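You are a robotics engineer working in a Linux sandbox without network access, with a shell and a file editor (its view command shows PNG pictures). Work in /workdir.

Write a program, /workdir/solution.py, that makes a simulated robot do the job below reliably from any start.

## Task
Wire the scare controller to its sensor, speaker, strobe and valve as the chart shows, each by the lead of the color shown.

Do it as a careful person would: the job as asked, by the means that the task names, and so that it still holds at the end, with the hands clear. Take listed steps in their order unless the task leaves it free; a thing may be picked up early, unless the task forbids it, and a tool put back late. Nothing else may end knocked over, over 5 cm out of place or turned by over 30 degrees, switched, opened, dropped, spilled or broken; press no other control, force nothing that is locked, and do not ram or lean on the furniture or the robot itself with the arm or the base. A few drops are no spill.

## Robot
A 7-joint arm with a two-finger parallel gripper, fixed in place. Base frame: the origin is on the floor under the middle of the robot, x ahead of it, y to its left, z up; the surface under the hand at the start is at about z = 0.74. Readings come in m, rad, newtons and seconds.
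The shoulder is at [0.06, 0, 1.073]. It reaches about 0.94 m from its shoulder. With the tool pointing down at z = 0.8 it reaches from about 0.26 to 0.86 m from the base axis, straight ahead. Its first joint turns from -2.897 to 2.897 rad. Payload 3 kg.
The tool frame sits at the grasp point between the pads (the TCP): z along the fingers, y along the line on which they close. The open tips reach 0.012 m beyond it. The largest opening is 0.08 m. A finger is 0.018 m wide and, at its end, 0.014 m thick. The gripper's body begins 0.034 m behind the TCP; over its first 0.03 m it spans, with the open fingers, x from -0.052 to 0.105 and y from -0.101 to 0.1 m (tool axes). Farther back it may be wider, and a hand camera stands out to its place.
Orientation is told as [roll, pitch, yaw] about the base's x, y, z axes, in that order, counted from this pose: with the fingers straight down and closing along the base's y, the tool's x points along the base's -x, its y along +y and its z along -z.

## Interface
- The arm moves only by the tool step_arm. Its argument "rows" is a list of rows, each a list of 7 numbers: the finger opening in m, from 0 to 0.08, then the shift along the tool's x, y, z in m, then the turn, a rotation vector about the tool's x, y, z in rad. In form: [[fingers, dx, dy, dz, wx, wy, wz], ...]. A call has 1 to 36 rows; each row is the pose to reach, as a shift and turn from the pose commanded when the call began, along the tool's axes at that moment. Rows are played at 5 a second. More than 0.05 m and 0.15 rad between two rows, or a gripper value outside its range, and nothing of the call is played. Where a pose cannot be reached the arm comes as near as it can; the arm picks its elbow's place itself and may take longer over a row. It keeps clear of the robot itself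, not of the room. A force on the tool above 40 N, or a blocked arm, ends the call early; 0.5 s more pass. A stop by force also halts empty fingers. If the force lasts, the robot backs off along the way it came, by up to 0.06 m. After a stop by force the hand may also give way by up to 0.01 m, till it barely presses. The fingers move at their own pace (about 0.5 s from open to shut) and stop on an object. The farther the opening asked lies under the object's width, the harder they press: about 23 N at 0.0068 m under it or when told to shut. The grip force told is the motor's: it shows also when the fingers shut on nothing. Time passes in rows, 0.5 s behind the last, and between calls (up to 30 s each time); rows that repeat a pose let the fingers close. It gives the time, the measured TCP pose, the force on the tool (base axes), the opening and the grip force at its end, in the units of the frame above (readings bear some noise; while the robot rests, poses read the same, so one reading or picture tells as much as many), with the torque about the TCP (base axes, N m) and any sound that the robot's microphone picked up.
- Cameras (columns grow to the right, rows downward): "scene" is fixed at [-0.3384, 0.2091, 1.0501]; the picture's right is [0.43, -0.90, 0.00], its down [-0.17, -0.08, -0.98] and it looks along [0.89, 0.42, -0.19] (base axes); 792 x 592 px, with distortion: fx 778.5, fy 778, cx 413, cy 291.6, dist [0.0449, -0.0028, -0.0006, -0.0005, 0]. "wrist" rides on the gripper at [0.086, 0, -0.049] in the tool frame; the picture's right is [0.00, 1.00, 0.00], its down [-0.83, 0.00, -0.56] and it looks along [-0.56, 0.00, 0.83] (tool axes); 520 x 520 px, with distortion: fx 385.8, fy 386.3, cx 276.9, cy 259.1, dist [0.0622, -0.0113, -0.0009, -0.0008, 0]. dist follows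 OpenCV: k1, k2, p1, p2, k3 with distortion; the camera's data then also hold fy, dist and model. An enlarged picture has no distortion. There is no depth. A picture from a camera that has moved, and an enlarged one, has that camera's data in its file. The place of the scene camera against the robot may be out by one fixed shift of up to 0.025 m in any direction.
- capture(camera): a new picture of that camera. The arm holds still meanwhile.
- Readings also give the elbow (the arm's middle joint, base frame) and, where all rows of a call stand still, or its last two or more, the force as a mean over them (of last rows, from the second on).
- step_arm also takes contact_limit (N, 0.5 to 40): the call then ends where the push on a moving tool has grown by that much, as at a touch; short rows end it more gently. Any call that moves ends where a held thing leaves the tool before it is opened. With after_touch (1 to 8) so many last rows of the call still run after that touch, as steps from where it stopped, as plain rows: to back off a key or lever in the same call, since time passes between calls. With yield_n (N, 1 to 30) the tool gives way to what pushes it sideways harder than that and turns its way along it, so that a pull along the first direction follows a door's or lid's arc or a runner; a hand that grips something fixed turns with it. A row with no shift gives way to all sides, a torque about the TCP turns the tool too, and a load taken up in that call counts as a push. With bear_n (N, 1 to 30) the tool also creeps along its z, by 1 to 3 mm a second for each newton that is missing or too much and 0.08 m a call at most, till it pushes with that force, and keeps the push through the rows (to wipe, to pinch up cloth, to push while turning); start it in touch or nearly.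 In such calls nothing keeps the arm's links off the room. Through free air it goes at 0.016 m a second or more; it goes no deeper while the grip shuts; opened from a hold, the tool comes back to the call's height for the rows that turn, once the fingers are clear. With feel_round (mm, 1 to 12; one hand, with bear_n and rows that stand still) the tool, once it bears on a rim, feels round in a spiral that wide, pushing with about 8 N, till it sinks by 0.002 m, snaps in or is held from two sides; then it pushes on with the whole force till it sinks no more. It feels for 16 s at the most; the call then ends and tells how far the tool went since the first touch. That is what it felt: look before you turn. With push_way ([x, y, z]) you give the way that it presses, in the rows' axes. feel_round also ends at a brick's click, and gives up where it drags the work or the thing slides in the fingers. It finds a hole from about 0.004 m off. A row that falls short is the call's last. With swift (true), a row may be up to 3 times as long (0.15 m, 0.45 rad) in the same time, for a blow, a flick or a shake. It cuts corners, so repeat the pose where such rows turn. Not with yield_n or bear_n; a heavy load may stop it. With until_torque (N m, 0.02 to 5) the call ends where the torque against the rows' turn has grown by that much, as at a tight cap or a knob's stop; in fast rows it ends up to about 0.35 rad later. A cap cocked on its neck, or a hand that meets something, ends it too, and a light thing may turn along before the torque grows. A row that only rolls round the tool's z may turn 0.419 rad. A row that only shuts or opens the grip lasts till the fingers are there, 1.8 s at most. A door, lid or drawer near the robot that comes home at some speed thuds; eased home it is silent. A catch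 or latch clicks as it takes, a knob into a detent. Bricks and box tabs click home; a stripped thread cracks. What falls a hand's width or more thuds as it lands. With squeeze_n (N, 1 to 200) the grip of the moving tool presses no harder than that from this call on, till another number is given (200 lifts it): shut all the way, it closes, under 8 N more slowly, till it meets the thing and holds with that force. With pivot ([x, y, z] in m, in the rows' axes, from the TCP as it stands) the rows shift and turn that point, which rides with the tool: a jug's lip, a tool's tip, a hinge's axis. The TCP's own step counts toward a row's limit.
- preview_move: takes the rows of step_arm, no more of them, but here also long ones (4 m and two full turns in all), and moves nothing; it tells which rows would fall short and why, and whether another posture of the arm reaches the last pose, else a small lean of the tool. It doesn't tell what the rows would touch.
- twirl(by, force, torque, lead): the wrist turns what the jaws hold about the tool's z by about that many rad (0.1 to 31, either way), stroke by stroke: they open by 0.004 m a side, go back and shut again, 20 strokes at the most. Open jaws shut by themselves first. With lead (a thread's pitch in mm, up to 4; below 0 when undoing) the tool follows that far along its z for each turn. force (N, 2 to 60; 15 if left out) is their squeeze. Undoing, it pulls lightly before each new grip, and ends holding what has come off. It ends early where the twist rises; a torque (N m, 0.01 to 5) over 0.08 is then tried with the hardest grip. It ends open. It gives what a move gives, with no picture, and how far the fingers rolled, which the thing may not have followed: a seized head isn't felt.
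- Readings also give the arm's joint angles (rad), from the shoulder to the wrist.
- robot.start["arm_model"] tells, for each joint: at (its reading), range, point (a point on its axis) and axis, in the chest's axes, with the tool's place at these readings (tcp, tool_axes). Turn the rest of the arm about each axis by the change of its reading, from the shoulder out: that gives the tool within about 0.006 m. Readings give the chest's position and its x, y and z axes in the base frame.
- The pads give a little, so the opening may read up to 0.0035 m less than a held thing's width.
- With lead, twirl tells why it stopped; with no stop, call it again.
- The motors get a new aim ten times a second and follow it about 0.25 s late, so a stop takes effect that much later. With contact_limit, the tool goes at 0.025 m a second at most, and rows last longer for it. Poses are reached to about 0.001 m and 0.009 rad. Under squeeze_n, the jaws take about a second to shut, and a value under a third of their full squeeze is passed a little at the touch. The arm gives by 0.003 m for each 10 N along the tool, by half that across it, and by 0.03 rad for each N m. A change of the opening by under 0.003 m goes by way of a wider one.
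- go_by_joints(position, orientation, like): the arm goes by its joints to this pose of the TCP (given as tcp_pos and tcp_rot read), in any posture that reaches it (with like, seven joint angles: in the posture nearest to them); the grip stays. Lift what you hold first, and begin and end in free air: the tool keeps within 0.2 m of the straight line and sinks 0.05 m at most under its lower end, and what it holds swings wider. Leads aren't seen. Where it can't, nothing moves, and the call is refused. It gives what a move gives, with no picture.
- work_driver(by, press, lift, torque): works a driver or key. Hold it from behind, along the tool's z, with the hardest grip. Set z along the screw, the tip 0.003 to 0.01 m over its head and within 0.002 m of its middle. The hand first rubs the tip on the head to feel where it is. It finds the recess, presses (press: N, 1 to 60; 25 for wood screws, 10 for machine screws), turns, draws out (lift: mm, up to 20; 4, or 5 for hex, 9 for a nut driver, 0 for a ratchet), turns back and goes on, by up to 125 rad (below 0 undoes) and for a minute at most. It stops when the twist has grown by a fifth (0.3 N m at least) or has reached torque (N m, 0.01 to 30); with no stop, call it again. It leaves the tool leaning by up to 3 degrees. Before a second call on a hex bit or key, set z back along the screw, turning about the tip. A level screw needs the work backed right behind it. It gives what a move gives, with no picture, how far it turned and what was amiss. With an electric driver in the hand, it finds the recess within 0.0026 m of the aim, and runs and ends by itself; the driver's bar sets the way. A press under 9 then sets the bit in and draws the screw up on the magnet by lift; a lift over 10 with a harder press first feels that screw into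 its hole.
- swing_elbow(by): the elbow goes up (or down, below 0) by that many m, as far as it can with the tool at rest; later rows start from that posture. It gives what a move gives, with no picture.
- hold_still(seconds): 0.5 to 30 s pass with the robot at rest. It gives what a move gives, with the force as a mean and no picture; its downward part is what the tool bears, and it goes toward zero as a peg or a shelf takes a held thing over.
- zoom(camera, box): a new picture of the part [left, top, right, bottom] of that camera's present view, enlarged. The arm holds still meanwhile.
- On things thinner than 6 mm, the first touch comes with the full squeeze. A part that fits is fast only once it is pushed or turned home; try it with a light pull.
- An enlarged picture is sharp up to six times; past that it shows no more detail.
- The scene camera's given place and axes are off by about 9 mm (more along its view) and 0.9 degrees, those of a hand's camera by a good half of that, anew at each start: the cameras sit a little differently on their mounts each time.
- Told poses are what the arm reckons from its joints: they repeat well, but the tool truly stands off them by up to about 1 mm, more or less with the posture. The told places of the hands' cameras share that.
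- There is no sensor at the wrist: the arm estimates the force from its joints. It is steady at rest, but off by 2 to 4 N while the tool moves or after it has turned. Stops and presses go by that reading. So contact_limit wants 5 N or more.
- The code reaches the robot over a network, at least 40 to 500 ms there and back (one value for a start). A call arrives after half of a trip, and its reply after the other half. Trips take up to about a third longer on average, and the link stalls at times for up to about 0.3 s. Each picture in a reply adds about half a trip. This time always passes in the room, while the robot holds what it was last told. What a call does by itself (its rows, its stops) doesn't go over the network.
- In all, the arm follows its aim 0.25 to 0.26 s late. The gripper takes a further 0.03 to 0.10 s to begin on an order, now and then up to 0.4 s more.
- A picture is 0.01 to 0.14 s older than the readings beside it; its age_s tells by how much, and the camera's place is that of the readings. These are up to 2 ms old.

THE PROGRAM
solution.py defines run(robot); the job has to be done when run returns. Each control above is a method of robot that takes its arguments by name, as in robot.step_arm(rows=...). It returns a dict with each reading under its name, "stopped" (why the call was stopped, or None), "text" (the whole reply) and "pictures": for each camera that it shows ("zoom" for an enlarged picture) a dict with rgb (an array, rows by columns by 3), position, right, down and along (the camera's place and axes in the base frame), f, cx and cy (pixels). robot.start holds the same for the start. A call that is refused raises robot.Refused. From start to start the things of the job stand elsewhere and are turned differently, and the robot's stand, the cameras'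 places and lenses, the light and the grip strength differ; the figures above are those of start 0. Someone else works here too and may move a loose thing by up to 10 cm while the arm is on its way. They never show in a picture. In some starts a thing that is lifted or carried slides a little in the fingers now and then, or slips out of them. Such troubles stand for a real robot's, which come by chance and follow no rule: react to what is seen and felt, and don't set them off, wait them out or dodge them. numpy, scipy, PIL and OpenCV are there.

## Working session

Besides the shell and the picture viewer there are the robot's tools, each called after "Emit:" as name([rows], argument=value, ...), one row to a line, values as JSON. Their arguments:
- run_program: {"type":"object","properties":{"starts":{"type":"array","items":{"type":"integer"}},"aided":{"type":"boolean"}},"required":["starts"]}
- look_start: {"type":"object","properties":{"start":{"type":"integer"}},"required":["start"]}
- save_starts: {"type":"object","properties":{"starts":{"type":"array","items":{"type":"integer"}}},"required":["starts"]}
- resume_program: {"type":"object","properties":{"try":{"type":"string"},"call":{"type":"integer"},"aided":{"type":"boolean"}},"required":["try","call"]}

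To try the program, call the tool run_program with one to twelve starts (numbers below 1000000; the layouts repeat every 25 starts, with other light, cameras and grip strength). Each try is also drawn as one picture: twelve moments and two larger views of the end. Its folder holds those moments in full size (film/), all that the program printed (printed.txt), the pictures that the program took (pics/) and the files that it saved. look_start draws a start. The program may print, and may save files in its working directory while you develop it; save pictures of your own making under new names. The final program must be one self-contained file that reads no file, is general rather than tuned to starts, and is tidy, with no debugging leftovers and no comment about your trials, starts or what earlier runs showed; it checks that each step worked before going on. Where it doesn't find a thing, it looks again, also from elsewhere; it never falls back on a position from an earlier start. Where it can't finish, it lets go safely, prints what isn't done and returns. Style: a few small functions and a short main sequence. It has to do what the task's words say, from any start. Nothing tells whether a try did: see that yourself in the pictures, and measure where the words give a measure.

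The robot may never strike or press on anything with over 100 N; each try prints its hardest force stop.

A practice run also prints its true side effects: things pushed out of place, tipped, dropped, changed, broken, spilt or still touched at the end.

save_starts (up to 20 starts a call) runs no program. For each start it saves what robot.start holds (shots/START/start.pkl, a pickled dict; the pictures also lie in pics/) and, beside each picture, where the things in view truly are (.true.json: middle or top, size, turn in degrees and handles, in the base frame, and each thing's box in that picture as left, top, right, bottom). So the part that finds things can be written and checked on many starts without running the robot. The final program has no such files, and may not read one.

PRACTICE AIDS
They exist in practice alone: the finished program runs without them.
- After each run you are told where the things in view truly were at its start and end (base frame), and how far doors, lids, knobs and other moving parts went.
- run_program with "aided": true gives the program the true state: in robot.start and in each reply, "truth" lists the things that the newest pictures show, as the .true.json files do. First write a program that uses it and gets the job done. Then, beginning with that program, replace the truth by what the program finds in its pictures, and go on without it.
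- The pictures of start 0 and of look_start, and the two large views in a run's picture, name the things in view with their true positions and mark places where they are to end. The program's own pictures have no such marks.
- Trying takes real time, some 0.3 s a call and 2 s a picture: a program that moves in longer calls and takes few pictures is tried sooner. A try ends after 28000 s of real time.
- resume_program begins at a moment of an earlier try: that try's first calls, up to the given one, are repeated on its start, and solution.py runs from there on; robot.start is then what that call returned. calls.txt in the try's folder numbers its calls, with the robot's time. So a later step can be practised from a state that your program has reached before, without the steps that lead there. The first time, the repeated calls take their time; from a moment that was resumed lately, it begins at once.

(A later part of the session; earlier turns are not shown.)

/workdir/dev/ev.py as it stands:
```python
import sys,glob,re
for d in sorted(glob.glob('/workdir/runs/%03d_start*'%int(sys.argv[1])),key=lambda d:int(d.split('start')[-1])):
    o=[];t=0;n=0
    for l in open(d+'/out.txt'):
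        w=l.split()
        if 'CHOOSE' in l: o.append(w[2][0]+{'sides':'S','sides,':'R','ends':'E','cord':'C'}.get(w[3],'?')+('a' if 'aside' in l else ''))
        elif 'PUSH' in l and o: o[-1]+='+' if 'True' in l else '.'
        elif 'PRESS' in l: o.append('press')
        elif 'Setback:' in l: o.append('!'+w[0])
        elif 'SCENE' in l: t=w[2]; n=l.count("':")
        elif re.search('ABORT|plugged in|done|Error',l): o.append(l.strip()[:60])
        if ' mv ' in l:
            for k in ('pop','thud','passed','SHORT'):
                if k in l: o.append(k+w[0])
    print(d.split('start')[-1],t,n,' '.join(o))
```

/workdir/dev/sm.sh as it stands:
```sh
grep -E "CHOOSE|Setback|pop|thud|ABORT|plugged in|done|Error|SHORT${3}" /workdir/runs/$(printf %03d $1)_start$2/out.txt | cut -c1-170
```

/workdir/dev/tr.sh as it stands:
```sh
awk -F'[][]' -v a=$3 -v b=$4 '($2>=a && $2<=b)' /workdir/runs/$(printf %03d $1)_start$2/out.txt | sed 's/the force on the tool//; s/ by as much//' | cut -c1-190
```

```bash
cd /workdir/dev && sh tr.sh 19 56 41 58; echo; sh tr.sh 19 58 207 226; echo;  sh tr.sh 19 62 203 240
```

```text
[41] SCENE t=58 y(90,-23,10) y(-271,-41,180) g(-191,-203,170) g(148,-101,20) r(273,-177,10) r(-86,-228,-170) b(144,-124,0) b(-218,-96,180) {}
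[41] CHOOSE green ends [ 148. -106.   22.] yaw 94 cost -2.06 aside [1, 1, 1, 2]
[42]    mv [ 147.5 -104.6  110.4] yaw 94  F [-0.2, -1.4, -1.5] w 0.04  
[43]   fit green [ 148.4 -100.4    5.7] hd 17 d [ 0.6  0.4 -0.8] [10.8  1.1 -3. ]
[44]    mv [ 149.  -109.1   48.4] yaw 91  F [0.3, 0.0, -0.7] w 0.04  
[45]    mv [ 148.2 -105.4   38.7] yaw 91  F [-0.7, -0.9, -0.7] w 0.04  
[46]    mv [ 148.9 -105.    23.3] yaw 91  F [0.6, 1.9, 2.3] w 0.0402  
[47]    mv [ 148.2 -105.7   25.3] yaw 91 row 2:  passed its limit at  F [0.7, 0.5, 0.9] w 0.0  
[47] Setback: the green plug isn't held by its ends
[48]    mv [ 148.7 -105.2   24.9] yaw 91  F [0.9, 1.0, -0.6] w 0.0099  
[49]    mv [ 148.4 -105.5   37.6] yaw 91  F [1.0, 0.0, -0.7] w 0.0099  
[50]    mv [ 147.7 -105.6  108.9] yaw 91  F [3.3, 0.7, -1.7] w 0.0099  
[51]    mv [  -9.8 -250.3  478.9] yaw 90  F [0.1, -0.1, -1.3] w 0.08  
[53] SCENE t=81 y(-271,-41,180) y(91,-23,10) g(-187,-204,-170) g(157,-91,20) r(-86,-228,-170) r(273,-177,10) b(145,-124,0) b(-218,-95,170) {}
[53] CHOOSE green sides [152. -93.  16.] yaw 32 cost -3.19 aside [1, 1, 1, 2]
[54]    mv [153.7 -94.3 109.9] yaw 32  F [1.3, 0.4, -1.0] w 0.0242  
[55]   fit green [156.5 -92.    6.1] hd 23 d [-0.8 -0.7 -0.4] [2.4 2.3 3. ]
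[56]    mv [151.8 -97.7  41.5] yaw 35  F [2.4, 1.7, -0.8] w 0.0242  
[57]    mv [152.  -93.8  31.9] yaw 35  F [-1.7, -0.8, 0.2] w 0.0242  
[58]    mv [151.9 -94.   16.4] yaw 35  F [1.3, -0.4, 0.3] w 0.0242  

[207] SCENE t=428 r(335,-213,-20) r(-12,-186,-160) b(-30,-208,-160) {'AUDIO': 0, 'SENSOR': 0, 'SPEAKER': 0, 'TRIG': 0, 'VALVE': 0}
[207] CHOOSE blue sides [ -25. -206.   16.] yaw -148 cost 0.13 OUT 2 [1, 1, 2, 1]
[208]    mv [ -25.7 -206.1  109.6] yaw -148  F [-1.0, -1.1, 2.6] w 0.0237  
[209]   fit blue [ -30.4 -210.3    5.1] hd -155 d [ 1.2  2.  -1.4] [3.6 2.6 4.6]
[210]    mv [ -25.7 -211.9   42.2] yaw -155  F [-0.6, -0.4, 2.0] w 0.0237  
[211]    mv [ -26.1 -208.4   31.6] yaw -155  F [-2.5, 1.8, -0.3] w 0.0237  
[212]    mv [ -25.8 -207.9   23. ] yaw -155 row 9:  changed a F [-0.6, -1.1, 1.2] w 0.0237  
[213]    mv [ -25.8 -207.9   23.1] yaw -155  F [1.0, -0.6, -0.6] w 0.0237  
[214]    mv [ -25.8 -207.8   23.4] yaw -155  F [1.2, -0.6, -1.4] w 0.0126  
[215]    mv [ -25.8 -207.8   23.4] yaw -155  F [1.2, -0.6, -1.5] w 0.012  
[216]    mv [ -12.1 -202.3   80.5] yaw -155  F [1.9, -1.1, -0.7] w 0.012  
[217]    mv [ 60.  -76.3  79.8] yaw 90  F [3.0, -1.0, -2.7] w 0.012  
[218]    mv [ 60.  -46.5  53. ] yaw 90  F [3.7, -1.0, -0.9] w 0.012  
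[219]   fit blue [ 59.8 -49.2  35.7] hd 89 d [-8.   0.1 -0.4] [-0.7  1.2 -0.3]
[219] Setback: the blue plug has slid too far in the fingers
[220]    mv [  60.6 -139.1   53.6] yaw 90  F [-1.4, 0.5, -1.4] w 0.012  
[221]    mv [  60.3 -139.9   26.7] yaw 90 row 21:  changed  F [-1.0, -1.4, 4.7] w 0.012  
[222]    mv [  60.2 -140.2   27.3] yaw 90  F [-0.9, -0.6, 2.6] w 0.012  
[223]    mv [  60.2 -140.2   27.2] yaw 90  F [1.1, 0.4, 1.1] w 0.0218  
[224]    mv [  60.6 -139.6   39.1] yaw 90  F [-0.1, 0.3, 0.9] w 0.0218  
[225]    mv [  60.  -139.3  110.2] yaw 90  F [-0.1, -0.3, 0.6] w 0.0218  
[226]    mv [ -10.6 -251.3  477.8] yaw 90  F [1.1, -1.9, -0.7] w 0.0796  

[204] SCENE t=448 r(116,-207,-10) b(-275,-214,180) b(88,-215,0) {'AUDIO': 0, 'SENSOR': 0, 'SPEAKER': 0, 'STROBE': 0, 'TRIG': 0}
[204] CHOOSE red sides [ 111. -206.   16.] yaw -10 cost -0.13 OUT 1 [2, 1, 1, 1]
[205]    mv [ 110.5 -206.2  109.9] yaw -10  F [1.1, -1.3, 5.2] w 0.0245  
[206]   fit red [ 115.4 -207.3    6.3] hd -13 d [-0.5 -0.4 -0.2] [-0.5 -0.1 -2.7]
[207]    mv [ 111.2 -210.6   41.9] yaw -13  F [0.4, -1.7, 3.6] w 0.0245  
[208]    mv [ 110.4 -206.2   31.6] yaw -13  F [0.7, 0.1, -0.2] w 0.0245  
[209]    mv [ 110.5 -205.7   15.8] yaw -13  F [0.0, -0.4, 1.6] w 0.0245  
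[210]    mv [ 110.5 -205.8   15.9] yaw -13  F [-0.3, -0.1, 1.0] w 0.0184  
[211]    mv [ 110.5 -205.8   15.9] yaw -13  F [-0.4, 0.0, 0.5] w 0.0241  
[212]    mv [ 111.  -205.8   19.2] yaw -13  F [-2.2, -1.8, 0.6] w 0.0241  
[213]    mv [ 111.  -205.8   19.4] yaw -13  F [-1.9, -1.6, 1.2] w 0.018  
[213] Setback: the red plug isn't held by its sides
[214]    mv [ 111.  -205.7   19.4] yaw -13  F [-1.8, -1.7, 0.8] w 0.0279  
[215]    mv [ 110.4 -206.4   31.3] yaw -13  F [1.3, 0.1, 0.4] w 0.0279  
[216]    mv [ 110.  -206.4  109.5] yaw -13  F [-1.1, 0.3, -0.3] w 0.0279  
[217]    mv [  -8.7 -250.8  479.4] yaw 90  F [-0.5, 4.7, -2.8] w 0.0799  
[220] SCENE t=494 r(114,-203,-10) b(-277,-214,180) b(86,-211,0) {'AUDIO': 0, 'SENSOR': 0, 'SPEAKER': 0, 'STROBE': 0, 'TRIG': 0}
[220] CHOOSE red sides [ 109. -202.   16.] yaw -10 cost -0.16 OUT 1 [2, 1, 1, 1]
[221]    mv [ 109.5 -203.9  110.3] yaw -10  F [0.9, -0.7, -0.5] w 0.0241  
[222]   fit red [ 114.  -203.7    5.8] hd -13 d [ 0.1 -0.7 -0.7] [-0.1  0.4 -2.9]
[223]    mv [ 109.1 -206.5   41.9] yaw -13  F [-1.4, -0.4, 0.8] w 0.0241  
[224]    mv [ 108.9 -202.4   31.4] yaw -13  F [0.7, -0.5, -1.6] w 0.0241  
[225]    mv [ 109.  -203.    16.6] yaw -13  F [1.5, -1.2, 1.6] w 0.0241  
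[226]    mv [ 109.1 -202.9   16.8] yaw -13  F [0.7, -1.4, 2.1] w 0.018  
[227]    mv [ 109.1 -202.9   16.8] yaw -13  F [0.9, -1.0, 1.7] w 0.0241  
[228]    mv [ 109.3 -202.9   20. ] yaw -13  F [0.6, 1.0, 1.7] w 0.0241  
[229]    mv [ 109.2 -202.9   20.3] yaw -13  F [0.4, 0.6, 2.4] w 0.0177  
[229] Setback: the red plug isn't held by its sides
[230]    mv [ 109.2 -202.9   20.3] yaw -13  F [0.1, 0.8, 1.3] w 0.0279  
[231]    mv [ 109.1 -203.3   31.7] yaw -13  F [0.2, 0.6, 2.1] w 0.0279  
[232]    mv [ 109.  -203.6  110.2] yaw -13  F [1.7, -0.5, 0.5] w 0.0279  
[233]    mv [  -9.4 -250.1  478.2] yaw 90  F [3.1, 4.2, 0.1] w 0.0799  
[236] SCENE t=539 r(114,-200,-10) b(-279,-214,180) b(85,-208,0) {'AUDIO': 0, 'SENSOR': 0, 'SPEAKER': 0, 'STROBE': 0, 'TRIG': 0}
[236] CHOOSE red sides, reversed [ 119. -201.   16.] yaw 170 cost 0.49 room [2, 1, 1, 1]
[237]    mv [ 117.9 -201.4  109.6] yaw 170  F [1.3, 4.7, -1.4] w 0.0235  
[238]   fit red [ 112.8 -201.1    5.9] hd -12 d [-1.  -1.3 -0.6] [ 1.5 -0.2 -2.3]
[239]    mv [ 118.4 -206.1   42.1] yaw 168  F [-0.8, 6.4, -3.0] w 0.0235  
[240]    mv [ 117.6 -202.2   31.5] yaw 168  F [1.5, 0.3, 1.6] w 0.0235  
```

Emit:
run_program(starts=[51,52,53,59,60,63,66,67,70,71,72,73])

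```text
start 51: the program ran to its end; ended at 629 s after 327 calls; force stops 0; side effects: none; picture: runs/020_start51/film.png
truly, at the start (base frame, m): yellow lead middle [0.185, 0.417, 0.743]; yellow plug middle [0.002, 0.403, 0.746], turned -18.0 degrees; yellow plug middle [0.367, 0.432, 0.746], turned 12.0 degrees; green lead middle [0.447, 0.573, 0.743]; green plug middle [0.264, 0.574, 0.746], turned 8.0 degrees; green plug middle [0.63, 0.572, 0.746], turned 18.0 degrees; red lead middle [0.416, 0.419, 0.743]; red plug middle [0.239, 0.383, 0.746], turned 8.0 degrees; red plug middle [0.594, 0.455, 0.746], turned -8.0 degrees; blue lead middle [0.282, 0.497, 0.743]; blue plug middle [0.103, 0.524, 0.746], turned 8.0 degrees; blue plug middle [0.461, 0.469, 0.746], turned -5.0 degrees; scrap tray middle [-0.055, 0.52, 0.752], turned 0.0 degrees; spotlight leaflet middle [-0.19, 0.834, 0.873], turned 0.0 degrees
truly, at the end (base frame, m): yellow lead middle [0.16, 0.492, 0.757]; yellow plug middle [0.07, 0.579, 0.776], turned 123.0 degrees; yellow plug middle [0.255, 0.579, 0.776], turned -26.0 degrees; green lead middle [0.382, 0.49, 0.756]; green plug middle [0.295, 0.579, 0.776], turned 95.0 degrees; green plug middle [0.465, 0.579, 0.776], turned -121.0 degrees; red lead middle [0.265, 0.494, 0.759]; red plug middle [0.166, 0.577, 0.776], turned 166.0 degrees; red plug middle [0.335, 0.577, 0.776], turned -174.0 degrees; blue lead middle [0.438, 0.51, 0.765]; blue plug middle [0.375, 0.577, 0.776], turned 61.0 degrees; blue plug middle [0.56, 0.577, 0.776], turned -28.0 degrees; wiring chart middle [0.334, 0.863, 0.873], turned -1.0 degrees

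start 52: the program ran to its end; ended at 601 s after 303 calls; force stops 0; side effects: none; picture: runs/020_start52/film.png
truly, at the start (base frame, m): yellow lead middle [0.273, 0.468, 0.743]; yellow plug middle [0.091, 0.45, 0.746], turned -31.0 degrees; yellow plug middle [0.455, 0.463, 0.746], turned 34.0 degrees; green lead middle [0.367, 0.537, 0.744]; green plug middle [0.19, 0.577, 0.746], turned -69.0 degrees; green plug middle [0.53, 0.459, 0.747], turned -34.0 degrees; red lead middle [0.45, 0.507, 0.743]; red plug middle [0.271, 0.492, 0.746], turned 33.0 degrees; red plug middle [0.63, 0.513, 0.746], turned -1.0 degrees; blue lead middle [0.28, 0.606, 0.743]; blue plug middle [0.1, 0.586, 0.746], turned 23.0 degrees; blue plug middle [0.46, 0.626, 0.746], turned 10.0 degrees; knurled bezel middle [-0.12, 0.495, 0.753], turned 90.0 degrees; scrap tray middle [-0.005, 0.57, 0.752], turned 0.0 degrees
truly, at the end (base frame, m): yellow lead middle [0.209, 0.541, 0.759]; yellow plug middle [0.12, 0.629, 0.776], turned 156.0 degrees; yellow plug middle [0.305, 0.629, 0.776], turned -131.0 degrees; green lead middle [0.433, 0.539, 0.759]; green plug middle [0.345, 0.629, 0.776], turned 55.0 degrees; green plug middle [0.515, 0.629, 0.776], turned -35.0 degrees; red lead middle [0.297, 0.538, 0.761]; red plug middle [0.215, 0.627, 0.776], turned 104.0 degrees; red plug middle [0.385, 0.627, 0.776], turned 97.0 degrees; blue lead middle [0.52, 0.541, 0.759]; blue plug middle [0.425, 0.627, 0.776], turned -43.0 degrees; blue plug middle [0.61, 0.627, 0.776], turned 4.0 degrees; wiring chart middle [0.467, 0.908, 0.873], turned 4.0 degrees

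start 53: the program ran to its end; ended at 1189 s after 550 calls; force stops 0; side effects: none; picture: runs/020_start53/film.png
truly, at the start (base frame, m): yellow lead middle [0.414, 0.456, 0.743]; yellow plug middle [0.232, 0.432, 0.746], turned -15.0 degrees; yellow plug middle [0.595, 0.48, 0.746], turned 15.0 degrees; green lead middle [0.439, 0.568, 0.743]; green plug middle [0.257, 0.565, 0.747], turned 6.0 degrees; green plug middle [0.621, 0.565, 0.746], turned 13.0 degrees; red lead middle [0.381, 0.392, 0.743]; red plug middle [0.201, 0.374, 0.746], turned 3.0 degrees; red plug middle [0.56, 0.41, 0.746], turned -14.0 degrees; blue lead middle [0.312, 0.571, 0.744]; blue plug middle [0.132, 0.568, 0.746], turned 98.0 degrees; blue plug middle [0.492, 0.58, 0.747], turned 7.0 degrees
truly, at the end (base frame, m): yellow lead middle [0.21, 0.492, 0.758]; yellow plug middle [0.12, 0.579, 0.776], turned -166.0 degrees; yellow plug middle [0.305, 0.579, 0.776], turned -40.0 degrees; green lead middle [0.452, 0.502, 0.763]; green plug middle [0.345, 0.579, 0.776], turned 51.0 degrees; green plug middle [0.515, 0.579, 0.776], turned -180.0 degrees; red lead middle [0.296, 0.488, 0.758]; red plug middle [0.215, 0.577, 0.776], turned 91.0 degrees; red plug middle [0.385, 0.577, 0.776], turned -107.0 degrees; blue lead middle [0.502, 0.499, 0.759]; blue plug middle [0.425, 0.577, 0.776], turned 59.0 degrees; blue plug middle [0.61, 0.577, 0.776], turned -5.0 degrees; wiring chart middle [0.483, 0.877, 0.873], turned -7.0 degrees

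start 59: the program ran to its end; ended at 571 s after 299 calls; force stops 0; side effects: none; picture: runs/020_start59/film.png
truly, at the start (base frame, m): yellow lead middle [0.262, 0.535, 0.743]; yellow plug middle [0.083, 0.517, 0.746], turned 5.0 degrees; yellow plug middle [0.44, 0.555, 0.746], turned 17.0 degrees; green lead middle [0.181, 0.635, 0.743]; green plug middle [-0.002, 0.629, 0.746], turned 11.0 degrees; green plug middle [0.364, 0.642, 0.746], turned 20.0 degrees; red lead middle [0.149, 0.528, 0.744]; red plug middle [-0.032, 0.525, 0.746], turned 89.0 degrees; red plug middle [0.33, 0.533, 0.751], turned -87.0 degrees; blue lead middle [0.276, 0.554, 0.744]; blue plug middle [0.101, 0.593, 0.746], turned -113.0 degrees; blue plug middle [0.452, 0.514, 0.746], turned -13.0 degrees
truly, at the end (base frame, m): yellow lead middle [0.079, 0.609, 0.764]; yellow plug middle [-0.03, 0.679, 0.776], turned 160.0 degrees; yellow plug middle [0.155, 0.679, 0.776], turned -78.0 degrees; green lead middle [0.283, 0.589, 0.758]; green plug middle [0.195, 0.679, 0.776], turned 94.0 degrees; green plug middle [0.365, 0.679, 0.776], turned -57.0 degrees; red lead middle [0.175, 0.609, 0.761]; red plug middle [0.065, 0.677, 0.776], turned 134.0 degrees; red plug middle [0.235, 0.677, 0.776], turned 174.0 degrees; blue lead middle [0.354, 0.599, 0.755]; blue plug middle [0.275, 0.677, 0.776], turned 154.0 degrees; blue plug middle [0.46, 0.677, 0.776], turned -59.0 degrees; wiring chart middle [0.272, 0.93, 0.873], turned 1.0 degrees

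start 60: the program ran to its end; ended at 591 s after 295 calls; force stops 0; side effects: none; picture: runs/020_start60/film.png
truly, at the start (base frame, m): yellow lead middle [0.144, 0.515, 0.743]; yellow plug middle [-0.038, 0.524, 0.746], turned -110.0 degrees; yellow plug middle [0.326, 0.497, 0.747], turned -7.0 degrees; green lead middle [0.261, 0.622, 0.744]; green plug middle [0.081, 0.655, 0.747], turned -18.0 degrees; green plug middle [0.443, 0.608, 0.746], turned 153.0 degrees; red lead middle [0.269, 0.506, 0.743]; red plug middle [0.089, 0.498, 0.746], turned 1.0 degrees; red plug middle [0.45, 0.514, 0.746], turned -25.0 degrees; blue lead middle [0.189, 0.64, 0.743]; blue plug middle [0.013, 0.598, 0.746], turned 174.0 degrees; blue plug middle [0.365, 0.679, 0.746], turned -136.0 degrees
truly, at the end (base frame, m): yellow lead middle [0.11, 0.591, 0.759]; yellow plug middle [0.02, 0.679, 0.776], turned 140.0 degrees; yellow plug middle [0.205, 0.679, 0.776], turned -41.0 degrees; green lead middle [0.334, 0.589, 0.759]; green plug middle [0.245, 0.679, 0.776], turned 132.0 degrees; green plug middle [0.415, 0.679, 0.776], turned -10.0 degrees; red lead middle [0.196, 0.588, 0.761]; red plug middle [0.115, 0.677, 0.776], turned -109.0 degrees; red plug middle [0.285, 0.677, 0.776], turned -138.0 degrees; blue lead middle [0.42, 0.591, 0.758]; blue plug middle [0.325, 0.677, 0.776], turned 75.0 degrees; blue plug middle [0.51, 0.677, 0.776], turned -49.0 degrees; wiring chart middle [0.343, 0.916, 0.873], turned 2.0 degrees

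start 63: the program ran to its end; ended at 610 s after 319 calls; force stops 0; side effects: none; picture: runs/020_start63/film.png
truly, at the start (base frame, m): yellow lead middle [0.237, 0.513, 0.743]; yellow plug middle [0.056, 0.486, 0.746], turned -14.0 degrees; yellow plug middle [0.418, 0.54, 0.746], turned 16.0 degrees; green lead middle [0.36, 0.628, 0.743]; green plug middle [0.178, 0.638, 0.746], turned 13.0 degrees; green plug middle [0.543, 0.623, 0.746], turned 8.0 degrees; red lead middle [0.332, 0.463, 0.743]; red plug middle [0.152, 0.461, 0.746], turned -2.0 degrees; red plug middle [0.513, 0.464, 0.746], turned -19.0 degrees; blue lead middle [0.253, 0.654, 0.743]; blue plug middle [0.073, 0.663, 0.746], turned 21.0 degrees; blue plug middle [0.432, 0.633, 0.746], turned 36.0 degrees
truly, at the end (base frame, m): yellow lead middle [0.159, 0.591, 0.759]; yellow plug middle [0.07, 0.679, 0.776], turned 167.0 degrees; yellow plug middle [0.255, 0.679, 0.776], turned -10.0 degrees; green lead middle [0.384, 0.589, 0.759]; green plug middle [0.295, 0.679, 0.776], turned 159.0 degrees; green plug middle [0.465, 0.679, 0.776], turned -30.0 degrees; red lead middle [0.247, 0.588, 0.761]; red plug middle [0.165, 0.677, 0.776], turned -134.0 degrees; red plug middle [0.335, 0.677, 0.776], turned 1.0 degrees; blue lead middle [0.471, 0.591, 0.758]; blue plug middle [0.375, 0.677, 0.776], turned 111.0 degrees; blue plug middle [0.56, 0.677, 0.776], turned 1.0 degrees; wiring chart middle [0.274, 0.927, 0.873], turned -3.0 degrees

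start 66: the program ran to its end; ended at 731 s after 389 calls; force stops 0; side effects: none; picture: runs/020_start66/film.png
truly, at the start (base frame, m): yellow lead middle [0.274, 0.395, 0.743]; yellow plug middle [0.091, 0.383, 0.746], turned -19.0 degrees; yellow plug middle [0.457, 0.407, 0.746], turned 12.0 degrees; green lead middle [0.233, 0.521, 0.743]; green plug middle [0.05, 0.511, 0.746], turned 13.0 degrees; green plug middle [0.415, 0.537, 0.746], turned 29.0 degrees; red lead middle [0.444, 0.489, 0.744]; red plug middle [0.271, 0.537, 0.747], turned -23.0 degrees; red plug middle [0.623, 0.464, 0.746], turned -58.0 degrees; blue lead middle [0.328, 0.504, 0.743]; blue plug middle [0.152, 0.461, 0.746], turned 35.0 degrees; blue plug middle [0.503, 0.548, 0.746], turned 15.0 degrees
truly, at the end (base frame, m): yellow lead middle [0.161, 0.49, 0.761]; yellow plug middle [0.07, 0.579, 0.776], turned 169.0 degrees; yellow plug middle [0.255, 0.579, 0.776], turned -85.0 degrees; green lead middle [0.383, 0.489, 0.757]; green plug middle [0.295, 0.579, 0.776], turned 131.0 degrees; green plug middle [0.465, 0.579, 0.776], turned -104.0 degrees; red lead middle [0.247, 0.489, 0.758]; red plug middle [0.165, 0.577, 0.776], turned 75.0 degrees; red plug middle [0.335, 0.577, 0.776], turned -117.0 degrees; blue lead middle [0.471, 0.49, 0.763]; blue plug middle [0.375, 0.577, 0.776], turned -17.0 degrees; blue plug middle [0.56, 0.577, 0.776], turned -71.0 degrees; wiring chart middle [0.387, 0.848, 0.873], turned 20.0 degrees

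start 67: the program ran to its end; ended at 705 s after 377 calls; force stops 0; side effects: none; picture: runs/020_start67/film.png
truly, at the start (base frame, m): yellow lead middle [0.184, 0.58, 0.743]; yellow plug middle [0.001, 0.562, 0.746], turned -18.0 degrees; yellow plug middle [0.366, 0.597, 0.746], turned 12.0 degrees; green lead middle [0.292, 0.621, 0.743]; green plug middle [0.11, 0.61, 0.746], turned 12.0 degrees; green plug middle [0.475, 0.632, 0.746], turned 21.0 degrees; red lead middle [0.27, 0.459, 0.743]; red plug middle [0.09, 0.452, 0.746], turned -1.0 degrees; red plug middle [0.451, 0.467, 0.746], turned -17.0 degrees; blue lead middle [0.218, 0.527, 0.743]; blue plug middle [0.037, 0.528, 0.746], turned 17.0 degrees; blue plug middle [0.399, 0.526, 0.746], turned 3.0 degrees
truly, at the end (base frame, m): yellow lead middle [0.109, 0.541, 0.759]; yellow plug middle [0.02, 0.629, 0.776], turned 116.0 degrees; yellow plug middle [0.205, 0.629, 0.776], turned -9.0 degrees; green lead middle [0.332, 0.54, 0.757]; green plug middle [0.245, 0.629, 0.776], turned 101.0 degrees; green plug middle [0.415, 0.629, 0.776], turned 0.0 degrees; red lead middle [0.196, 0.538, 0.76]; red plug middle [0.115, 0.627, 0.776], turned 129.0 degrees; red plug middle [0.285, 0.627, 0.775], turned -96.0 degrees; blue lead middle [0.421, 0.54, 0.761]; blue plug middle [0.325, 0.627, 0.776], turned 75.0 degrees; blue plug middle [0.51, 0.627, 0.776], turned -78.0 degrees; wiring chart middle [0.248, 0.931, 0.873], turned -21.0 degrees

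start 70: the program ran to its end; ended at 541 s after 308 calls; force stops 0; side effects: none; picture: runs/020_start70/film.png
truly, at the start (base frame, m): yellow lead middle [0.196, 0.483, 0.743]; yellow plug middle [0.014, 0.486, 0.746], turned -32.0 degrees; yellow plug middle [0.379, 0.496, 0.746], turned 22.0 degrees; green lead middle [0.339, 0.546, 0.743]; green plug middle [0.156, 0.546, 0.746], turned 9.0 degrees; green plug middle [0.522, 0.546, 0.746], turned 18.0 degrees; red lead middle [0.274, 0.452, 0.743]; red plug middle [0.093, 0.438, 0.746], turned 4.0 degrees; red plug middle [0.454, 0.465, 0.746], turned -15.0 degrees; blue lead middle [0.308, 0.602, 0.743]; blue plug middle [0.127, 0.594, 0.746], turned 20.0 degrees; blue plug middle [0.489, 0.61, 0.746], turned 6.0 degrees
truly, at the end (base frame, m): yellow lead middle [0.109, 0.541, 0.758]; yellow plug middle [0.02, 0.629, 0.776], turned 139.0 degrees; yellow plug middle [0.205, 0.629, 0.776], turned -162.0 degrees; green lead middle [0.333, 0.539, 0.76]; green plug middle [0.245, 0.629, 0.776], turned 36.0 degrees; green plug middle [0.415, 0.629, 0.776], turned -131.0 degrees; red lead middle [0.195, 0.539, 0.758]; red plug middle [0.115, 0.627, 0.776], turned 124.0 degrees; red plug middle [0.285, 0.627, 0.776], turned -7.0 degrees; blue lead middle [0.42, 0.541, 0.758]; blue plug middle [0.325, 0.627, 0.776], turned -113.0 degrees; blue plug middle [0.51, 0.627, 0.776], turned -80.0 degrees; wiring chart middle [0.252, 0.935, 0.873], turned -9.0 degrees

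start 71: the program ran to its end; ended at 645 s after 353 calls; force stops 0; side effects: none; picture: runs/020_start71/film.png
truly, at the start (base frame, m): yellow lead middle [0.184, 0.509, 0.743]; yellow plug middle [0.004, 0.529, 0.746], turned 1.0 degrees; yellow plug middle [0.364, 0.489, 0.746], turned -8.0 degrees; green lead middle [0.222, 0.624, 0.743]; green plug middle [0.039, 0.619, 0.746], turned 10.0 degrees; green plug middle [0.405, 0.629, 0.746], turned 20.0 degrees; red lead middle [0.356, 0.545, 0.743]; red plug middle [0.175, 0.547, 0.746], turned -4.0 degrees; red plug middle [0.537, 0.543, 0.746], turned -20.0 degrees; blue lead middle [0.272, 0.495, 0.744]; blue plug middle [0.097, 0.532, 0.746], turned 21.0 degrees; blue plug middle [0.447, 0.461, 0.746], turned -71.0 degrees; scrap tray middle [-0.105, 0.57, 0.752], turned 0.0 degrees
truly, at the end (base frame, m): yellow lead middle [0.112, 0.541, 0.758]; yellow plug middle [0.02, 0.629, 0.776], turned 142.0 degrees; yellow plug middle [0.205, 0.629, 0.776], turned 150.0 degrees; green lead middle [0.333, 0.54, 0.757]; green plug middle [0.245, 0.629, 0.776], turned 105.0 degrees; green plug middle [0.415, 0.629, 0.776], turned -95.0 degrees; red lead middle [0.197, 0.538, 0.76]; red plug middle [0.115, 0.627, 0.776], turned 138.0 degrees; red plug middle [0.285, 0.627, 0.776], turned -63.0 degrees; blue lead middle [0.42, 0.541, 0.76]; blue plug middle [0.325, 0.627, 0.776], turned 143.0 degrees; blue plug middle [0.51, 0.627, 0.776], turned -66.0 degrees; wiring chart middle [0.356, 0.87, 0.873], turned 8.0 degrees

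start 72: the program ran to its end; ended at 665 s after 356 calls; force stops 0; side effects: none; picture: runs/020_start72/film.png
truly, at the start (base frame, m): yellow lead middle [0.306, 0.607, 0.744]; yellow plug middle [0.124, 0.597, 0.746], turned 20.0 degrees; yellow plug middle [0.488, 0.617, 0.746], turned 90.0 degrees; green lead middle [0.172, 0.626, 0.744]; green plug middle [-0.01, 0.613, 0.746], turned -2.0 degrees; green plug middle [0.354, 0.646, 0.747], turned 8.0 degrees; red lead middle [0.245, 0.49, 0.743]; red plug middle [0.064, 0.484, 0.746], turned -1.0 degrees; red plug middle [0.426, 0.497, 0.746], turned -17.0 degrees; blue lead middle [0.302, 0.616, 0.743]; blue plug middle [0.129, 0.659, 0.746], turned -17.0 degrees; blue plug middle [0.475, 0.564, 0.746], turned -22.0 degrees; scrap tray middle [-0.155, 0.62, 0.752], turned 0.0 degrees
truly, at the end (base frame, m): yellow lead middle [0.058, 0.592, 0.758]; yellow plug middle [-0.03, 0.679, 0.776], turned 44.0 degrees; yellow plug middle [0.155, 0.679, 0.776], turned -77.0 degrees; green lead middle [0.283, 0.589, 0.758]; green plug middle [0.195, 0.679, 0.776], turned 88.0 degrees; green plug middle [0.365, 0.679, 0.776], turned -107.0 degrees; red lead middle [0.148, 0.588, 0.76]; red plug middle [0.065, 0.677, 0.776], turned 173.0 degrees; red plug middle [0.235, 0.677, 0.776], turned -93.0 degrees; blue lead middle [0.37, 0.591, 0.758]; blue plug middle [0.275, 0.677, 0.776], turned 161.0 degrees; blue plug middle [0.46, 0.677, 0.776], turned -97.0 degrees; wiring chart middle [0.228, 0.965, 0.873], turned -2.0 degrees

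start 73: the program ran to its end; ended at 643 s after 336 calls; force stops 0; side effects: none; picture: runs/020_start73/film.png
truly, at the start (base frame, m): yellow lead middle [0.448, 0.522, 0.743]; yellow plug middle [0.275, 0.58, 0.746], turned -67.0 degrees; yellow plug middle [0.622, 0.464, 0.746], turned -16.0 degrees; green lead middle [0.487, 0.543, 0.744]; green plug middle [0.305, 0.521, 0.747], turned 8.0 degrees; green plug middle [0.667, 0.576, 0.746], turned 90.0 degrees; red lead middle [0.293, 0.478, 0.744]; red plug middle [0.118, 0.435, 0.746], turned -172.0 degrees; red plug middle [0.467, 0.529, 0.747], turned 16.0 degrees; blue lead middle [0.297, 0.485, 0.743]; blue plug middle [0.123, 0.509, 0.746], turned -25.0 degrees; blue plug middle [0.472, 0.452, 0.746], turned -28.0 degrees; scrap tray middle [-0.005, 0.52, 0.752], turned 0.0 degrees
truly, at the end (base frame, m): yellow lead middle [0.209, 0.491, 0.758]; yellow plug middle [0.12, 0.579, 0.776], turned 111.0 degrees; yellow plug middle [0.305, 0.579, 0.776], turned -67.0 degrees; green lead middle [0.434, 0.49, 0.76]; green plug middle [0.345, 0.579, 0.776], turned 139.0 degrees; green plug middle [0.515, 0.579, 0.776], turned -106.0 degrees; red lead middle [0.297, 0.488, 0.761]; red plug middle [0.215, 0.577, 0.776], turned 93.0 degrees; red plug middle [0.385, 0.577, 0.776], turned -4.0 degrees; blue lead middle [0.52, 0.491, 0.758]; blue plug middle [0.425, 0.577, 0.776], turned 42.0 degrees; blue plug middle [0.61, 0.577, 0.776], turned -49.0 degrees; wiring chart middle [0.451, 0.889, 0.873], turned -10.0 degrees
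```

```bash
cd /workdir/dev; python3 ev.py 20; grep -h GAPS ../runs/020_*/out.txt | sed "s/'[A-Z 12]*': //g"
```

```text
51 t=613 8 ySa bSa bSa rSa gE gE gS+ gS+ yS+ yS+ bS+ bS+ rS+ rS+ [327] All four leads are plugged in.
52 t=583 8 gEa rSa rSa bE bE bS+ bS+ gS+ gS+ yS+ yS+ rS+ rS+ [303] All four leads are plugged in.
53 t=1168 8 ySa ySa gEa gEa gSa bE gSa bS+ bS ![189] bS ![205] bR bS+ gS+ gR gS....... ![336] gS....... ![385] gE gS ![420] gS+ yS+ yS+ rS+ rS+ [550] All four leads are plugged in.
59 t=555 8 gEa gEa ![49] gEa rSa bSa yS+ yS+ rS+ rS+ bS+ bS+ gS+ gS+ [299] All four leads are plugged in.
60 t=573 8 gEa gEa bE bE ![86] bE bS+ bS+ gS+ gS+ yS+ yS+ rS+ rS+ [295] All four leads are plugged in.
63 t=593 8 ySa gEa gSa ySa bE bE bS+ bS+ yS+ yS+ gS+ gS+ rS+ rS+ [319] All four leads are plugged in.
66 t=716 8 rSa rEa bSa bSa gE gE gS+ gS+ bE bS+ bS+ yS+ yS ![283] yS+ rS ![320] rS+ rS+ [389] All four leads are plugged in.
67 t=690 8 bSa bSa yEa ySa gE gE ![127] gE gS+ gS+ yS+ yS+ rS+ rS... ![288] rS+ bS+ bS+ [377] All four leads are plugged in.
70 t=528 8 ySa gEa gSa bE bE bS+ bS+ yS+ yS+ rS+ rS+ gS+ gS+ [308] All four leads are plugged in.
71 t=630 8 bSa ySa ySa rEa rSa gE gE gS+ gS+ yS+ yS+ rS+ rS+ bS+ bS+ [353] All four leads are plugged in.
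72 t=650 8 yEa yEa gEa gSa bE bS+ bS+ gS+ gS+ yS+ yS....... ![269] yS+ rS+ rS+ [356] All four leads are plugged in.
73 t=627 8 rSa rEa bSa bSa gEa gEa yE yS+ yS+ bS+ bS+ gS+ gS+ rS+ rS+ [336] All four leads are plugged in.
[327] GAPS {0.1, 0.1, -0.1, 0.0, 0.0, 0.2, 0.2, 0.3}
[303] GAPS {0.0, 0.0, 0.1, 0.0, -0.4, 0.1, -0.3, -0.2}
[550] GAPS {-0.3, 0.2, 0.1, 0.2, 0.3, 0.2, 0.2, 0.2}
[299] GAPS {-0.5, 0.0, 0.0, 0.0, 0.0, 0.0, 0.4, 0.5}
[295] GAPS {0.1, 0.2, 0.1, 0.1, 0.4, 0.2, 0.1, 0.3}
[319] GAPS {-0.2, 0.0, -0.1, -0.3, -0.3, 0.1, -0.2, -0.2}
[389] GAPS {-0.2, 0.4, 0.2, 0.4, 0.4, 0.3, 0.1, 0.3}
[377] GAPS {-0.1, 0.2, -0.4, -0.2, 0.4, 0.0, 0.2, 0.3}
[308] GAPS {-0.5, -0.4, -0.2, -0.1, -0.6, -0.7, -0.1, 0.1}
[353] GAPS {0.0, -0.1, -0.1, -0.1, 0.0, 0.4, 0.3, 0.4}
[356] GAPS {-0.3, 0.4, 0.1, 0.3, 0.3, 0.1, 0.5, 0.6}
[336] GAPS {0.0, 0.2, 0.0, -0.3, -0.4, -0.1, -0.2, -0.1}
```

```bash
cd /workdir/dev; sh tr.sh 20 72 221 250 | cut -c1-150; echo; sh tr.sh 20 67 258 290 | cut -c1-150
```

```text
[221]    mv [  27.2 -212.1  110.3] yaw -20  F [-0.4, 0.0, 2.1] w 0.0241  
[222]   fit yellow [  31.3 -214.     5.8] hd -16 d [ 0.3  0.1 -0.7] [-1.6  1.5  3.6]
[223]    mv [  26.3 -216.3   41.6] yaw -16  F [-0.1, 0.0, 0.0] w 0.0241  
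[224]    mv [  26.9 -213.4   32.2] yaw -16  F [-1.0, -0.6, -0.9] w 0.0241  
[225]    mv [  26.4 -211.9   17.9] yaw -16 row 12:  changed  F [-0.1, -1.0, 3.2] w 0.0241  
[226]    mv [  26.3 -212.1   18.9] yaw -16  F [2.7, -1.9, 1.6] w 0.0241  
[227]    mv [  26.3 -212.1   18.9] yaw -16  F [2.0, -1.6, 2.2] w 0.0127  
[228]    mv [  26.3 -212.1   18.9] yaw -16  F [2.1, -1.4, 2.1] w 0.0121  
[229]    mv [  12.  -207.7   79.6] yaw -16  F [1.0, -2.2, 0.7] w 0.0121  
[230]    mv [-60.5 -80.   81. ] yaw 90  F [-0.8, -1.7, 2.3] w 0.0122  
[231]    mv [-59.6 -51.4  47.9] yaw 90  F [-0.3, 0.2, 2.1] w 0.0121  
[232]   fit yellow [-59.3 -51.2  34.5] hd 90 d [-5.1 -0.3 -1. ] [-0.4  1.5  0. ]
[233]    mv [-59.8 -32.8  49.8] yaw 90  F [1.2, -1.9, 0.0] w 0.0121  
[234]    mv [-60.4 -33.9  48.7] yaw 90  F [-0.6, 0.9, -1.2] w 0.0121  
[235]    mv [-59.6 -33.4  49.8] yaw 90  F [0.5, 0.8, -0.1] w 0.0121  
[236]    mv [-60.3 -12.5  48.5] yaw 90 row 19:  changed  F [-0.6, -2.1, 0.2] w 0.0121  
[237]    mv [-60.4 -12.5  48.6] yaw 90 row 7:  changed a F [-1.2, -1.4, -0.1] w 0.0121  
[237] PUSH False [-0.2  1.1 -0.7]
[238]    mv [-59.8 -35.2  49.8] yaw 90  F [0.7, -0.4, -2.5] w 0.0121  
[239]   fit yellow [-59.8 -35.8  36.7] hd 90 d [-1.1  0.1  0.2] [ 0.4  0.5 -0.2]
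[240]    mv [-60.6 -32.5  51.2] yaw 90  F [-2.8, -1.5, 1.8] w 0.0121  
[241]    mv [-60.1 -12.7  48.3] yaw 90 row 19:  changed  F [2.0, 2.6, -2.8] w 0.0121  
[242]    mv [-60.3 -12.7  48.2] yaw 90 row 7:  changed a F [-0.8, -1.6, -3.5] w 0.0121  
[242] PUSH False [-0.2 -0.1 -2.9]
[243]    mv [-60.2 -34.4  50.6] yaw 90  F [0.5, -1.5, 0.2] w 0.0121  
[244]   fit yellow [-59.9 -35.   37.6] hd 90 d [-0.1 -0.2  0.1] [ 0.1  0.3 -0.2]
[245]    mv [-60.5 -32.5  47.2] yaw 90  F [-1.2, -0.1, 0.6] w 0.0121  
[246]    mv [-60.1 -12.9  47.8] yaw 90 row 18:  changed  F [0.8, -1.8, 2.4] w 0.0121  
[247]    mv [-60.2 -12.8  47.9] yaw 90 row 7:  changed a F [1.3, -1.0, 3.5] w 0.0121  
[247] PUSH False [ 0.2 -0.3  0.9]
[248]    mv [-60.  -33.4  46.8] yaw 91  F [-0.4, 1.1, -0.9] w 0.0121  
[249]   fit yellow [-59.8 -33.9  33.6] hd 90 d [-0.   0.1 -0.2] [-0.1 -0.4 -0.6]
[250]    mv [-57.9 -33.3  49. ] yaw 91  F [-0.7, 1.5, 0.2] w 0.0121  

[258] SCENE t=478 r(124,-178,0) b(117,-211,20) b(-239,-214,-170) {'AUDIO': 0, 'SENSOR': 0, 'SPEAKER': 0, 'STROBE': 0, 'TRIG': 0}
[258] CHOOSE red sides [ 119. -178.   16.] yaw -0 cost -0.17 OUT 1 [2, 1, 1, 1]
[259]    mv [ 120.7 -179.1  110.2] yaw -0  F [-0.3, 1.4, 2.4] w 0.0244  
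[260]   fit red [ 124.9 -178.     6.3] hd -5 d [ 0.9 -0.  -0.2] [ 0.7  1.1 -5.2]
[261]    mv [ 119.6 -182.1   41.3] yaw -5  F [-0.2, 0.7, 3.5] w 0.0244  
[262]    mv [ 119.4 -177.3   32.2] yaw -5  F [-0.9, -1.2, 0.3] w 0.0244  
[263]    mv [ 120.2 -176.8   25.8] yaw -5 row 8:  changed a F [0.8, 1.3, -0.1] w 0.0244  
[264]    mv [ 120.3 -177.8   26.9] yaw -5  F [2.6, 3.2, 0.8] w 0.0244  
[265]    mv [ 120.3 -177.7   26.8] yaw -5  F [2.3, 3.1, 0.1] w 0.0125  
[266]    mv [ 120.3 -177.7   26.8] yaw -5  F [2.5, 3.2, 0.0] w 0.0119  
[267]    mv [ 105.2 -176.3   80. ] yaw -5  F [0.6, 3.3, -0.3] w 0.0119  
[268]    mv [ 19.8 -74.8  79.3] yaw 90  F [-1.1, 0.3, -5.4] w 0.0119  
[269]    mv [ 20.4 -46.6  56. ] yaw 90  F [0.3, 0.3, -4.6] w 0.0119  
[270]   fit red [ 20.5 -41.7  35.8] hd 90 d [ 0.4 -0.2  0.1] [ 0.1  1.2 -0.1]
[271]    mv [ 19.2 -34.5  56.7] yaw 90  F [1.2, -2.0, -1.0] w 0.0119  
[272]    mv [ 20.1 -34.4  55.7] yaw 90  F [-0.2, 1.8, 0.5] w 0.0119  
[273]    mv [ 20.1 -11.7  56.6] yaw 90 row 20:  changed  F [-1.3, 0.0, -1.3] w 0.0119  
[274]    mv [ 20.  -11.8  56.7] yaw 90 row 6:  changed a F [0.0, -1.9, 1.5] w 0.0119  
[274] PUSH False [0.2 6.6 0.6]
[275]    mv [ 20.2 -35.5  56.2] yaw 90  F [1.3, -1.1, 0.5] w 0.0119  
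[276]   fit red [ 20.2 -37.8  36.7] hd 90 d [-7.7  0.2  0.6] [1.2 4.  0.4]
[277]    mv [ 20.  -28.5  57.8] yaw 90  F [-0.3, 0.7, 2.1] w 0.0119  
[278]    mv [ 19.8 -12.3  57.9] yaw 90 row 15:  changed  F [0.9, -0.7, -2.3] w 0.0119  
[279]    mv [ 19.8 -12.2  57.7] yaw 90 row 7:  changed a F [-0.9, -4.5, -1.2] w 0.0119  
[279] PUSH False [ 0.2 -0.1  0.1]
[280]    mv [ 20.2 -29.3  57.5] yaw 90  F [-0.9, -1.0, -1.0] w 0.0119  
[281]   fit red [ 20.3 -31.8  37.9] hd 90 d [-1.7  0.3  0. ] [ 0.7  7.6 -0.1]
[282]    mv [ 19.1 -28.8  54. ] yaw 91  F [-0.4, 1.0, 0.8] w 0.0119  
[283]    mv [ 20.  -29.4  52.7] yaw 91  F [1.2, -0.5, 0.3] w 0.0119  
[284]    mv [ 19.8 -29.5  54.1] yaw 91  F [-0.4, -0.1, 0.3] w 0.0119  
[285]    mv [ 19.2 -13.   54.6] yaw 91 row 16:  changed  F [1.0, -0.5, 0.2] w 0.0119  
[286]    mv [ 19.3 -12.9  54.9] yaw 91 row 7:  changed a F [-0.9, -0.9, 1.7] w 0.0119  
[286] PUSH False [-0.4  0.2  1.1]
[287]    mv [ 19.5 -30.6  54.4] yaw 90  F [1.0, 0.1, -1.9] w 0.0119  
[288]   fit red [ 20.3 -30.5  34.9] hd 90 d [-0.1 -0.6  0.3] [ 0.1 -1.5 -0. ]
[288] Setback: the red plug has slid too far in the fingers
[289]    mv [  19.3 -140.    53.8] yaw 90  F [-1.4, -0.7, 0.6] w 0.0119  
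[290]    mv [  19.8 -139.9   26. ] yaw 90 row 23:  changed  F [0.7, 1.1, 1.9] w 0.0119  
```

```bash
cd /workdir/dev && sh sm.sh 20 53 '|fit|PUSH' | awk -F'[][]' '$2>=165 && $2<=440' | cut -c1-120
```

```text
[169]   fit blue [244.5 -38.5  35. ] hd 90 d [ 2.7 -0.1  0.1] [0.  1.5 0.2]
[172] PUSH True [ 0.4  2.9 -0.2]
[179] CHOOSE blue sides [ -43. -152.   16.] yaw 180 cost -0.21 OUT 2 [1, 2, 3, 2]
[181]   fit blue [ -49.5 -152.     4.3] hd 177 d [ 1.5 -0.  -2.2] [-1.1  1.5 -2.6]
[189] Setback: the blue plug isn't held by its sides
[196] CHOOSE blue sides [ -40. -149.   16.] yaw 180 cost -0.21 OUT 2 [1, 2, 3, 2]
[198]   fit blue [ -47.7 -149.5    4. ] hd 178 d [ 2.7  0.5 -2.5] [ 1.4  1.1 -2.5]
[205] Setback: the blue plug isn't held by its sides
[212] CHOOSE blue sides, reversed [ -48. -146.   16.] yaw -10 cost 1.11 room [1, 2, 3, 2]
[214]   fit blue [ -41.8 -147.8    4.6] hd 176 d [-1.3  0.6 -1.9] [ 2.5 -0.8  6. ]
[231] CHOOSE blue sides [ -47. -125.   16.] yaw 180 cost -0.16 OUT 2 [1, 2, 3, 2]
[233]   fit blue [ -53.5 -124.9    4.8] hd 177 d [ 1.5 -0.1 -1.7] [-1.5  1.5 -2.6]
[243]   fit blue [ 59.7 -41.2  35.5] hd 90 d [ 0.2 -0.   0. ] [-0.  -1.9  0.1]
[245] PUSH True [-0.2  2.6 -0.7]
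[252] CHOOSE green sides [ -92. -149.   16.] yaw -150 cost -0.94 AUDIO [1, 2, 3, 2]
[254]   fit green [ -96.8 -152.3    5.5] hd -151 d [ 0.8 -0.1 -1. ] [-0.7  0.6 -1.4]
[263]   fit green [-20.1 -44.1  35.6] hd 90 d [ 0.5  0.2 -0.4] [-0.1 -0.2  0. ]
[267] PUSH True [-0.4  2.  -0.6]
[274] CHOOSE green sides, reversed [ 197. -257.   16.] yaw 100 cost -7.41 room [1, 2, 3, 2]
[276]   fit green [ 196.6 -251.1    5.2] hd -74 d [-0.7  0.7 -1.3] [2.8 2.9 5.6]
[294] CHOOSE green sides [ 206. -126.   16.] yaw 40 cost -0.51 SPEAKER [1, 2, 2, 3]
[296]   fit green [ 209.2 -124.     7.7] hd 35 d [-1.3 -0.3  1.2] [ 1.7 -0.6 -5. ]
[305]   fit green [149.5 -45.8  43.1] hd 90 d [-0.7  0.1  7.9] [ 0.1  5.5 -0.1]
[307] PUSH False [  0.5 -10.3   0.2]
[309]   fit green [150.  -35.8  35.7] hd 90 d [-1.2  0.1  0. ] [0.  0.6 0. ]
[311] PUSH False [  0.7 -10.9   1.2]
[313]   fit green [149.6 -34.   38.2] hd 90 d [ 0.6 -0.3  0.1] [-0.1  0.1  0. ]
[316] PUSH False [  0.8 -11.2  -0.5]
[318]   fit green [149.1 -34.3  33.3] hd 90 d [-0.2  0.  -0. ] [-0.1 -0.1  0. ]
[320] PUSH False [  0.4 -11.6  -0.5]
[322]   fit green [151.8 -35.2  36.4] hd 90 d [-0.9  0.1 -0.4] [ 0.1  1.7 -0. ]
[324] PUSH False [  0.2 -12.3  -1.1]
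[326]   fit green [148.4 -33.7  35.7] hd 90 d [ 0.8 -0.1  0.3] [ 0.1 -1.7  0. ]
[330] PUSH False [ 0.2 -2.7  0.3]
[332]   fit green [149.9 -34.9  40.1] hd 90 d [-0.2  0.1 -0.1] [-0.1  0.  -0. ]
[335] PUSH False [  0.5 -11.6  -0.9]
[336] Setback: the green plug doesn't go into SPEAKER
[343] CHOOSE green sides [172. -81.  16.] yaw 100 cost -0.51 SPEAKER [1, 2, 2, 3]
[345]   fit green [169.3 -76.7   5.5] hd 91 d [-0.4  1.8 -1. ] [ 1.7  2.5 -9.4]
[354]   fit green [150.2 -43.4  41.4] hd 90 d [ 1.5 -0.4  5.6] [ 0.3  7.3 -0.1]
[356] PUSH False [ -0.4 -10.4  -0.6]
[358]   fit green [149.2 -35.7  35.7] hd 90 d [-0.9  0.5 -0.1] [-0.   1.9 -0. ]
[362] PUSH False [  0.7 -11.7   0.1]
[364]   fit green [149.8 -34.8  38.4] hd 90 d [-0.9  0.  -0.1] [-0.4  0.8 -0. ]
[366] PUSH False [  0.1 -12.4  -0.7]
[368]   fit green [150.3 -34.4  34.5] hd 90 d [ 0.1 -0.2 -0. ] [-0.2  0.3  0. ]
[370] PUSH False [ -0.2 -12.1  -0.8]
[372]   fit green [151.6 -34.3  35.2] hd 90 d [ 0.1 -0.  -0.3] [ 0.2  0.4 -0. ]
[374] PUSH False [  1.3 -12.2  -0. ]
[376]   fit green [148.  -34.5  36.2] hd 90 d [ 0. -0. -0.] [ 0.4  1.3 -0. ]
[379] PUSH False [ 0.3 -3.5  0.7]
[381]   fit green [150.4 -33.9  40.1] hd 90 d [ 1.1 -0.1 -0.2] [-0.1  0.9  0. ]
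[384] PUSH False [  0.7 -11.4  -1.2]
[385] Setback: the green plug doesn't go into SPEAKER
[392] CHOOSE green ends [160. -73.  16.] yaw 68 cost 1.39 room [1, 2, 2, 3]
[394]   fit green [162.9 -68.4   5.9] hd 111 d [-0.7 -0.8 -0.6] [1.2 4.  0.5]
[411] CHOOSE green sides [-142. -137.   16.] yaw 160 cost -0.51 SPEAKER [1, 2, 2, 2]
[413]   fit green [-147.9 -137.7    9.5] hd 168 d [-0.1  2.8  3. ] [24.  -6.1  9.2]
[420] Setback: the green plug isn't held by its sides
[427] CHOOSE green sides [-114. -122.   16.] yaw 130 cost -0.51 SPEAKER [1, 2, 2, 2]
[429]   fit green [-117.7 -118.     8.4] hd 129 d [0.4 0.6 1.9] [-7.7 -4.3 -1.5]
[438]   fit green [149.7 -45.6  35.6] hd 90 d [ 0.2 -0.3 -0.3] [  0.1 -10.   -0.5]
```

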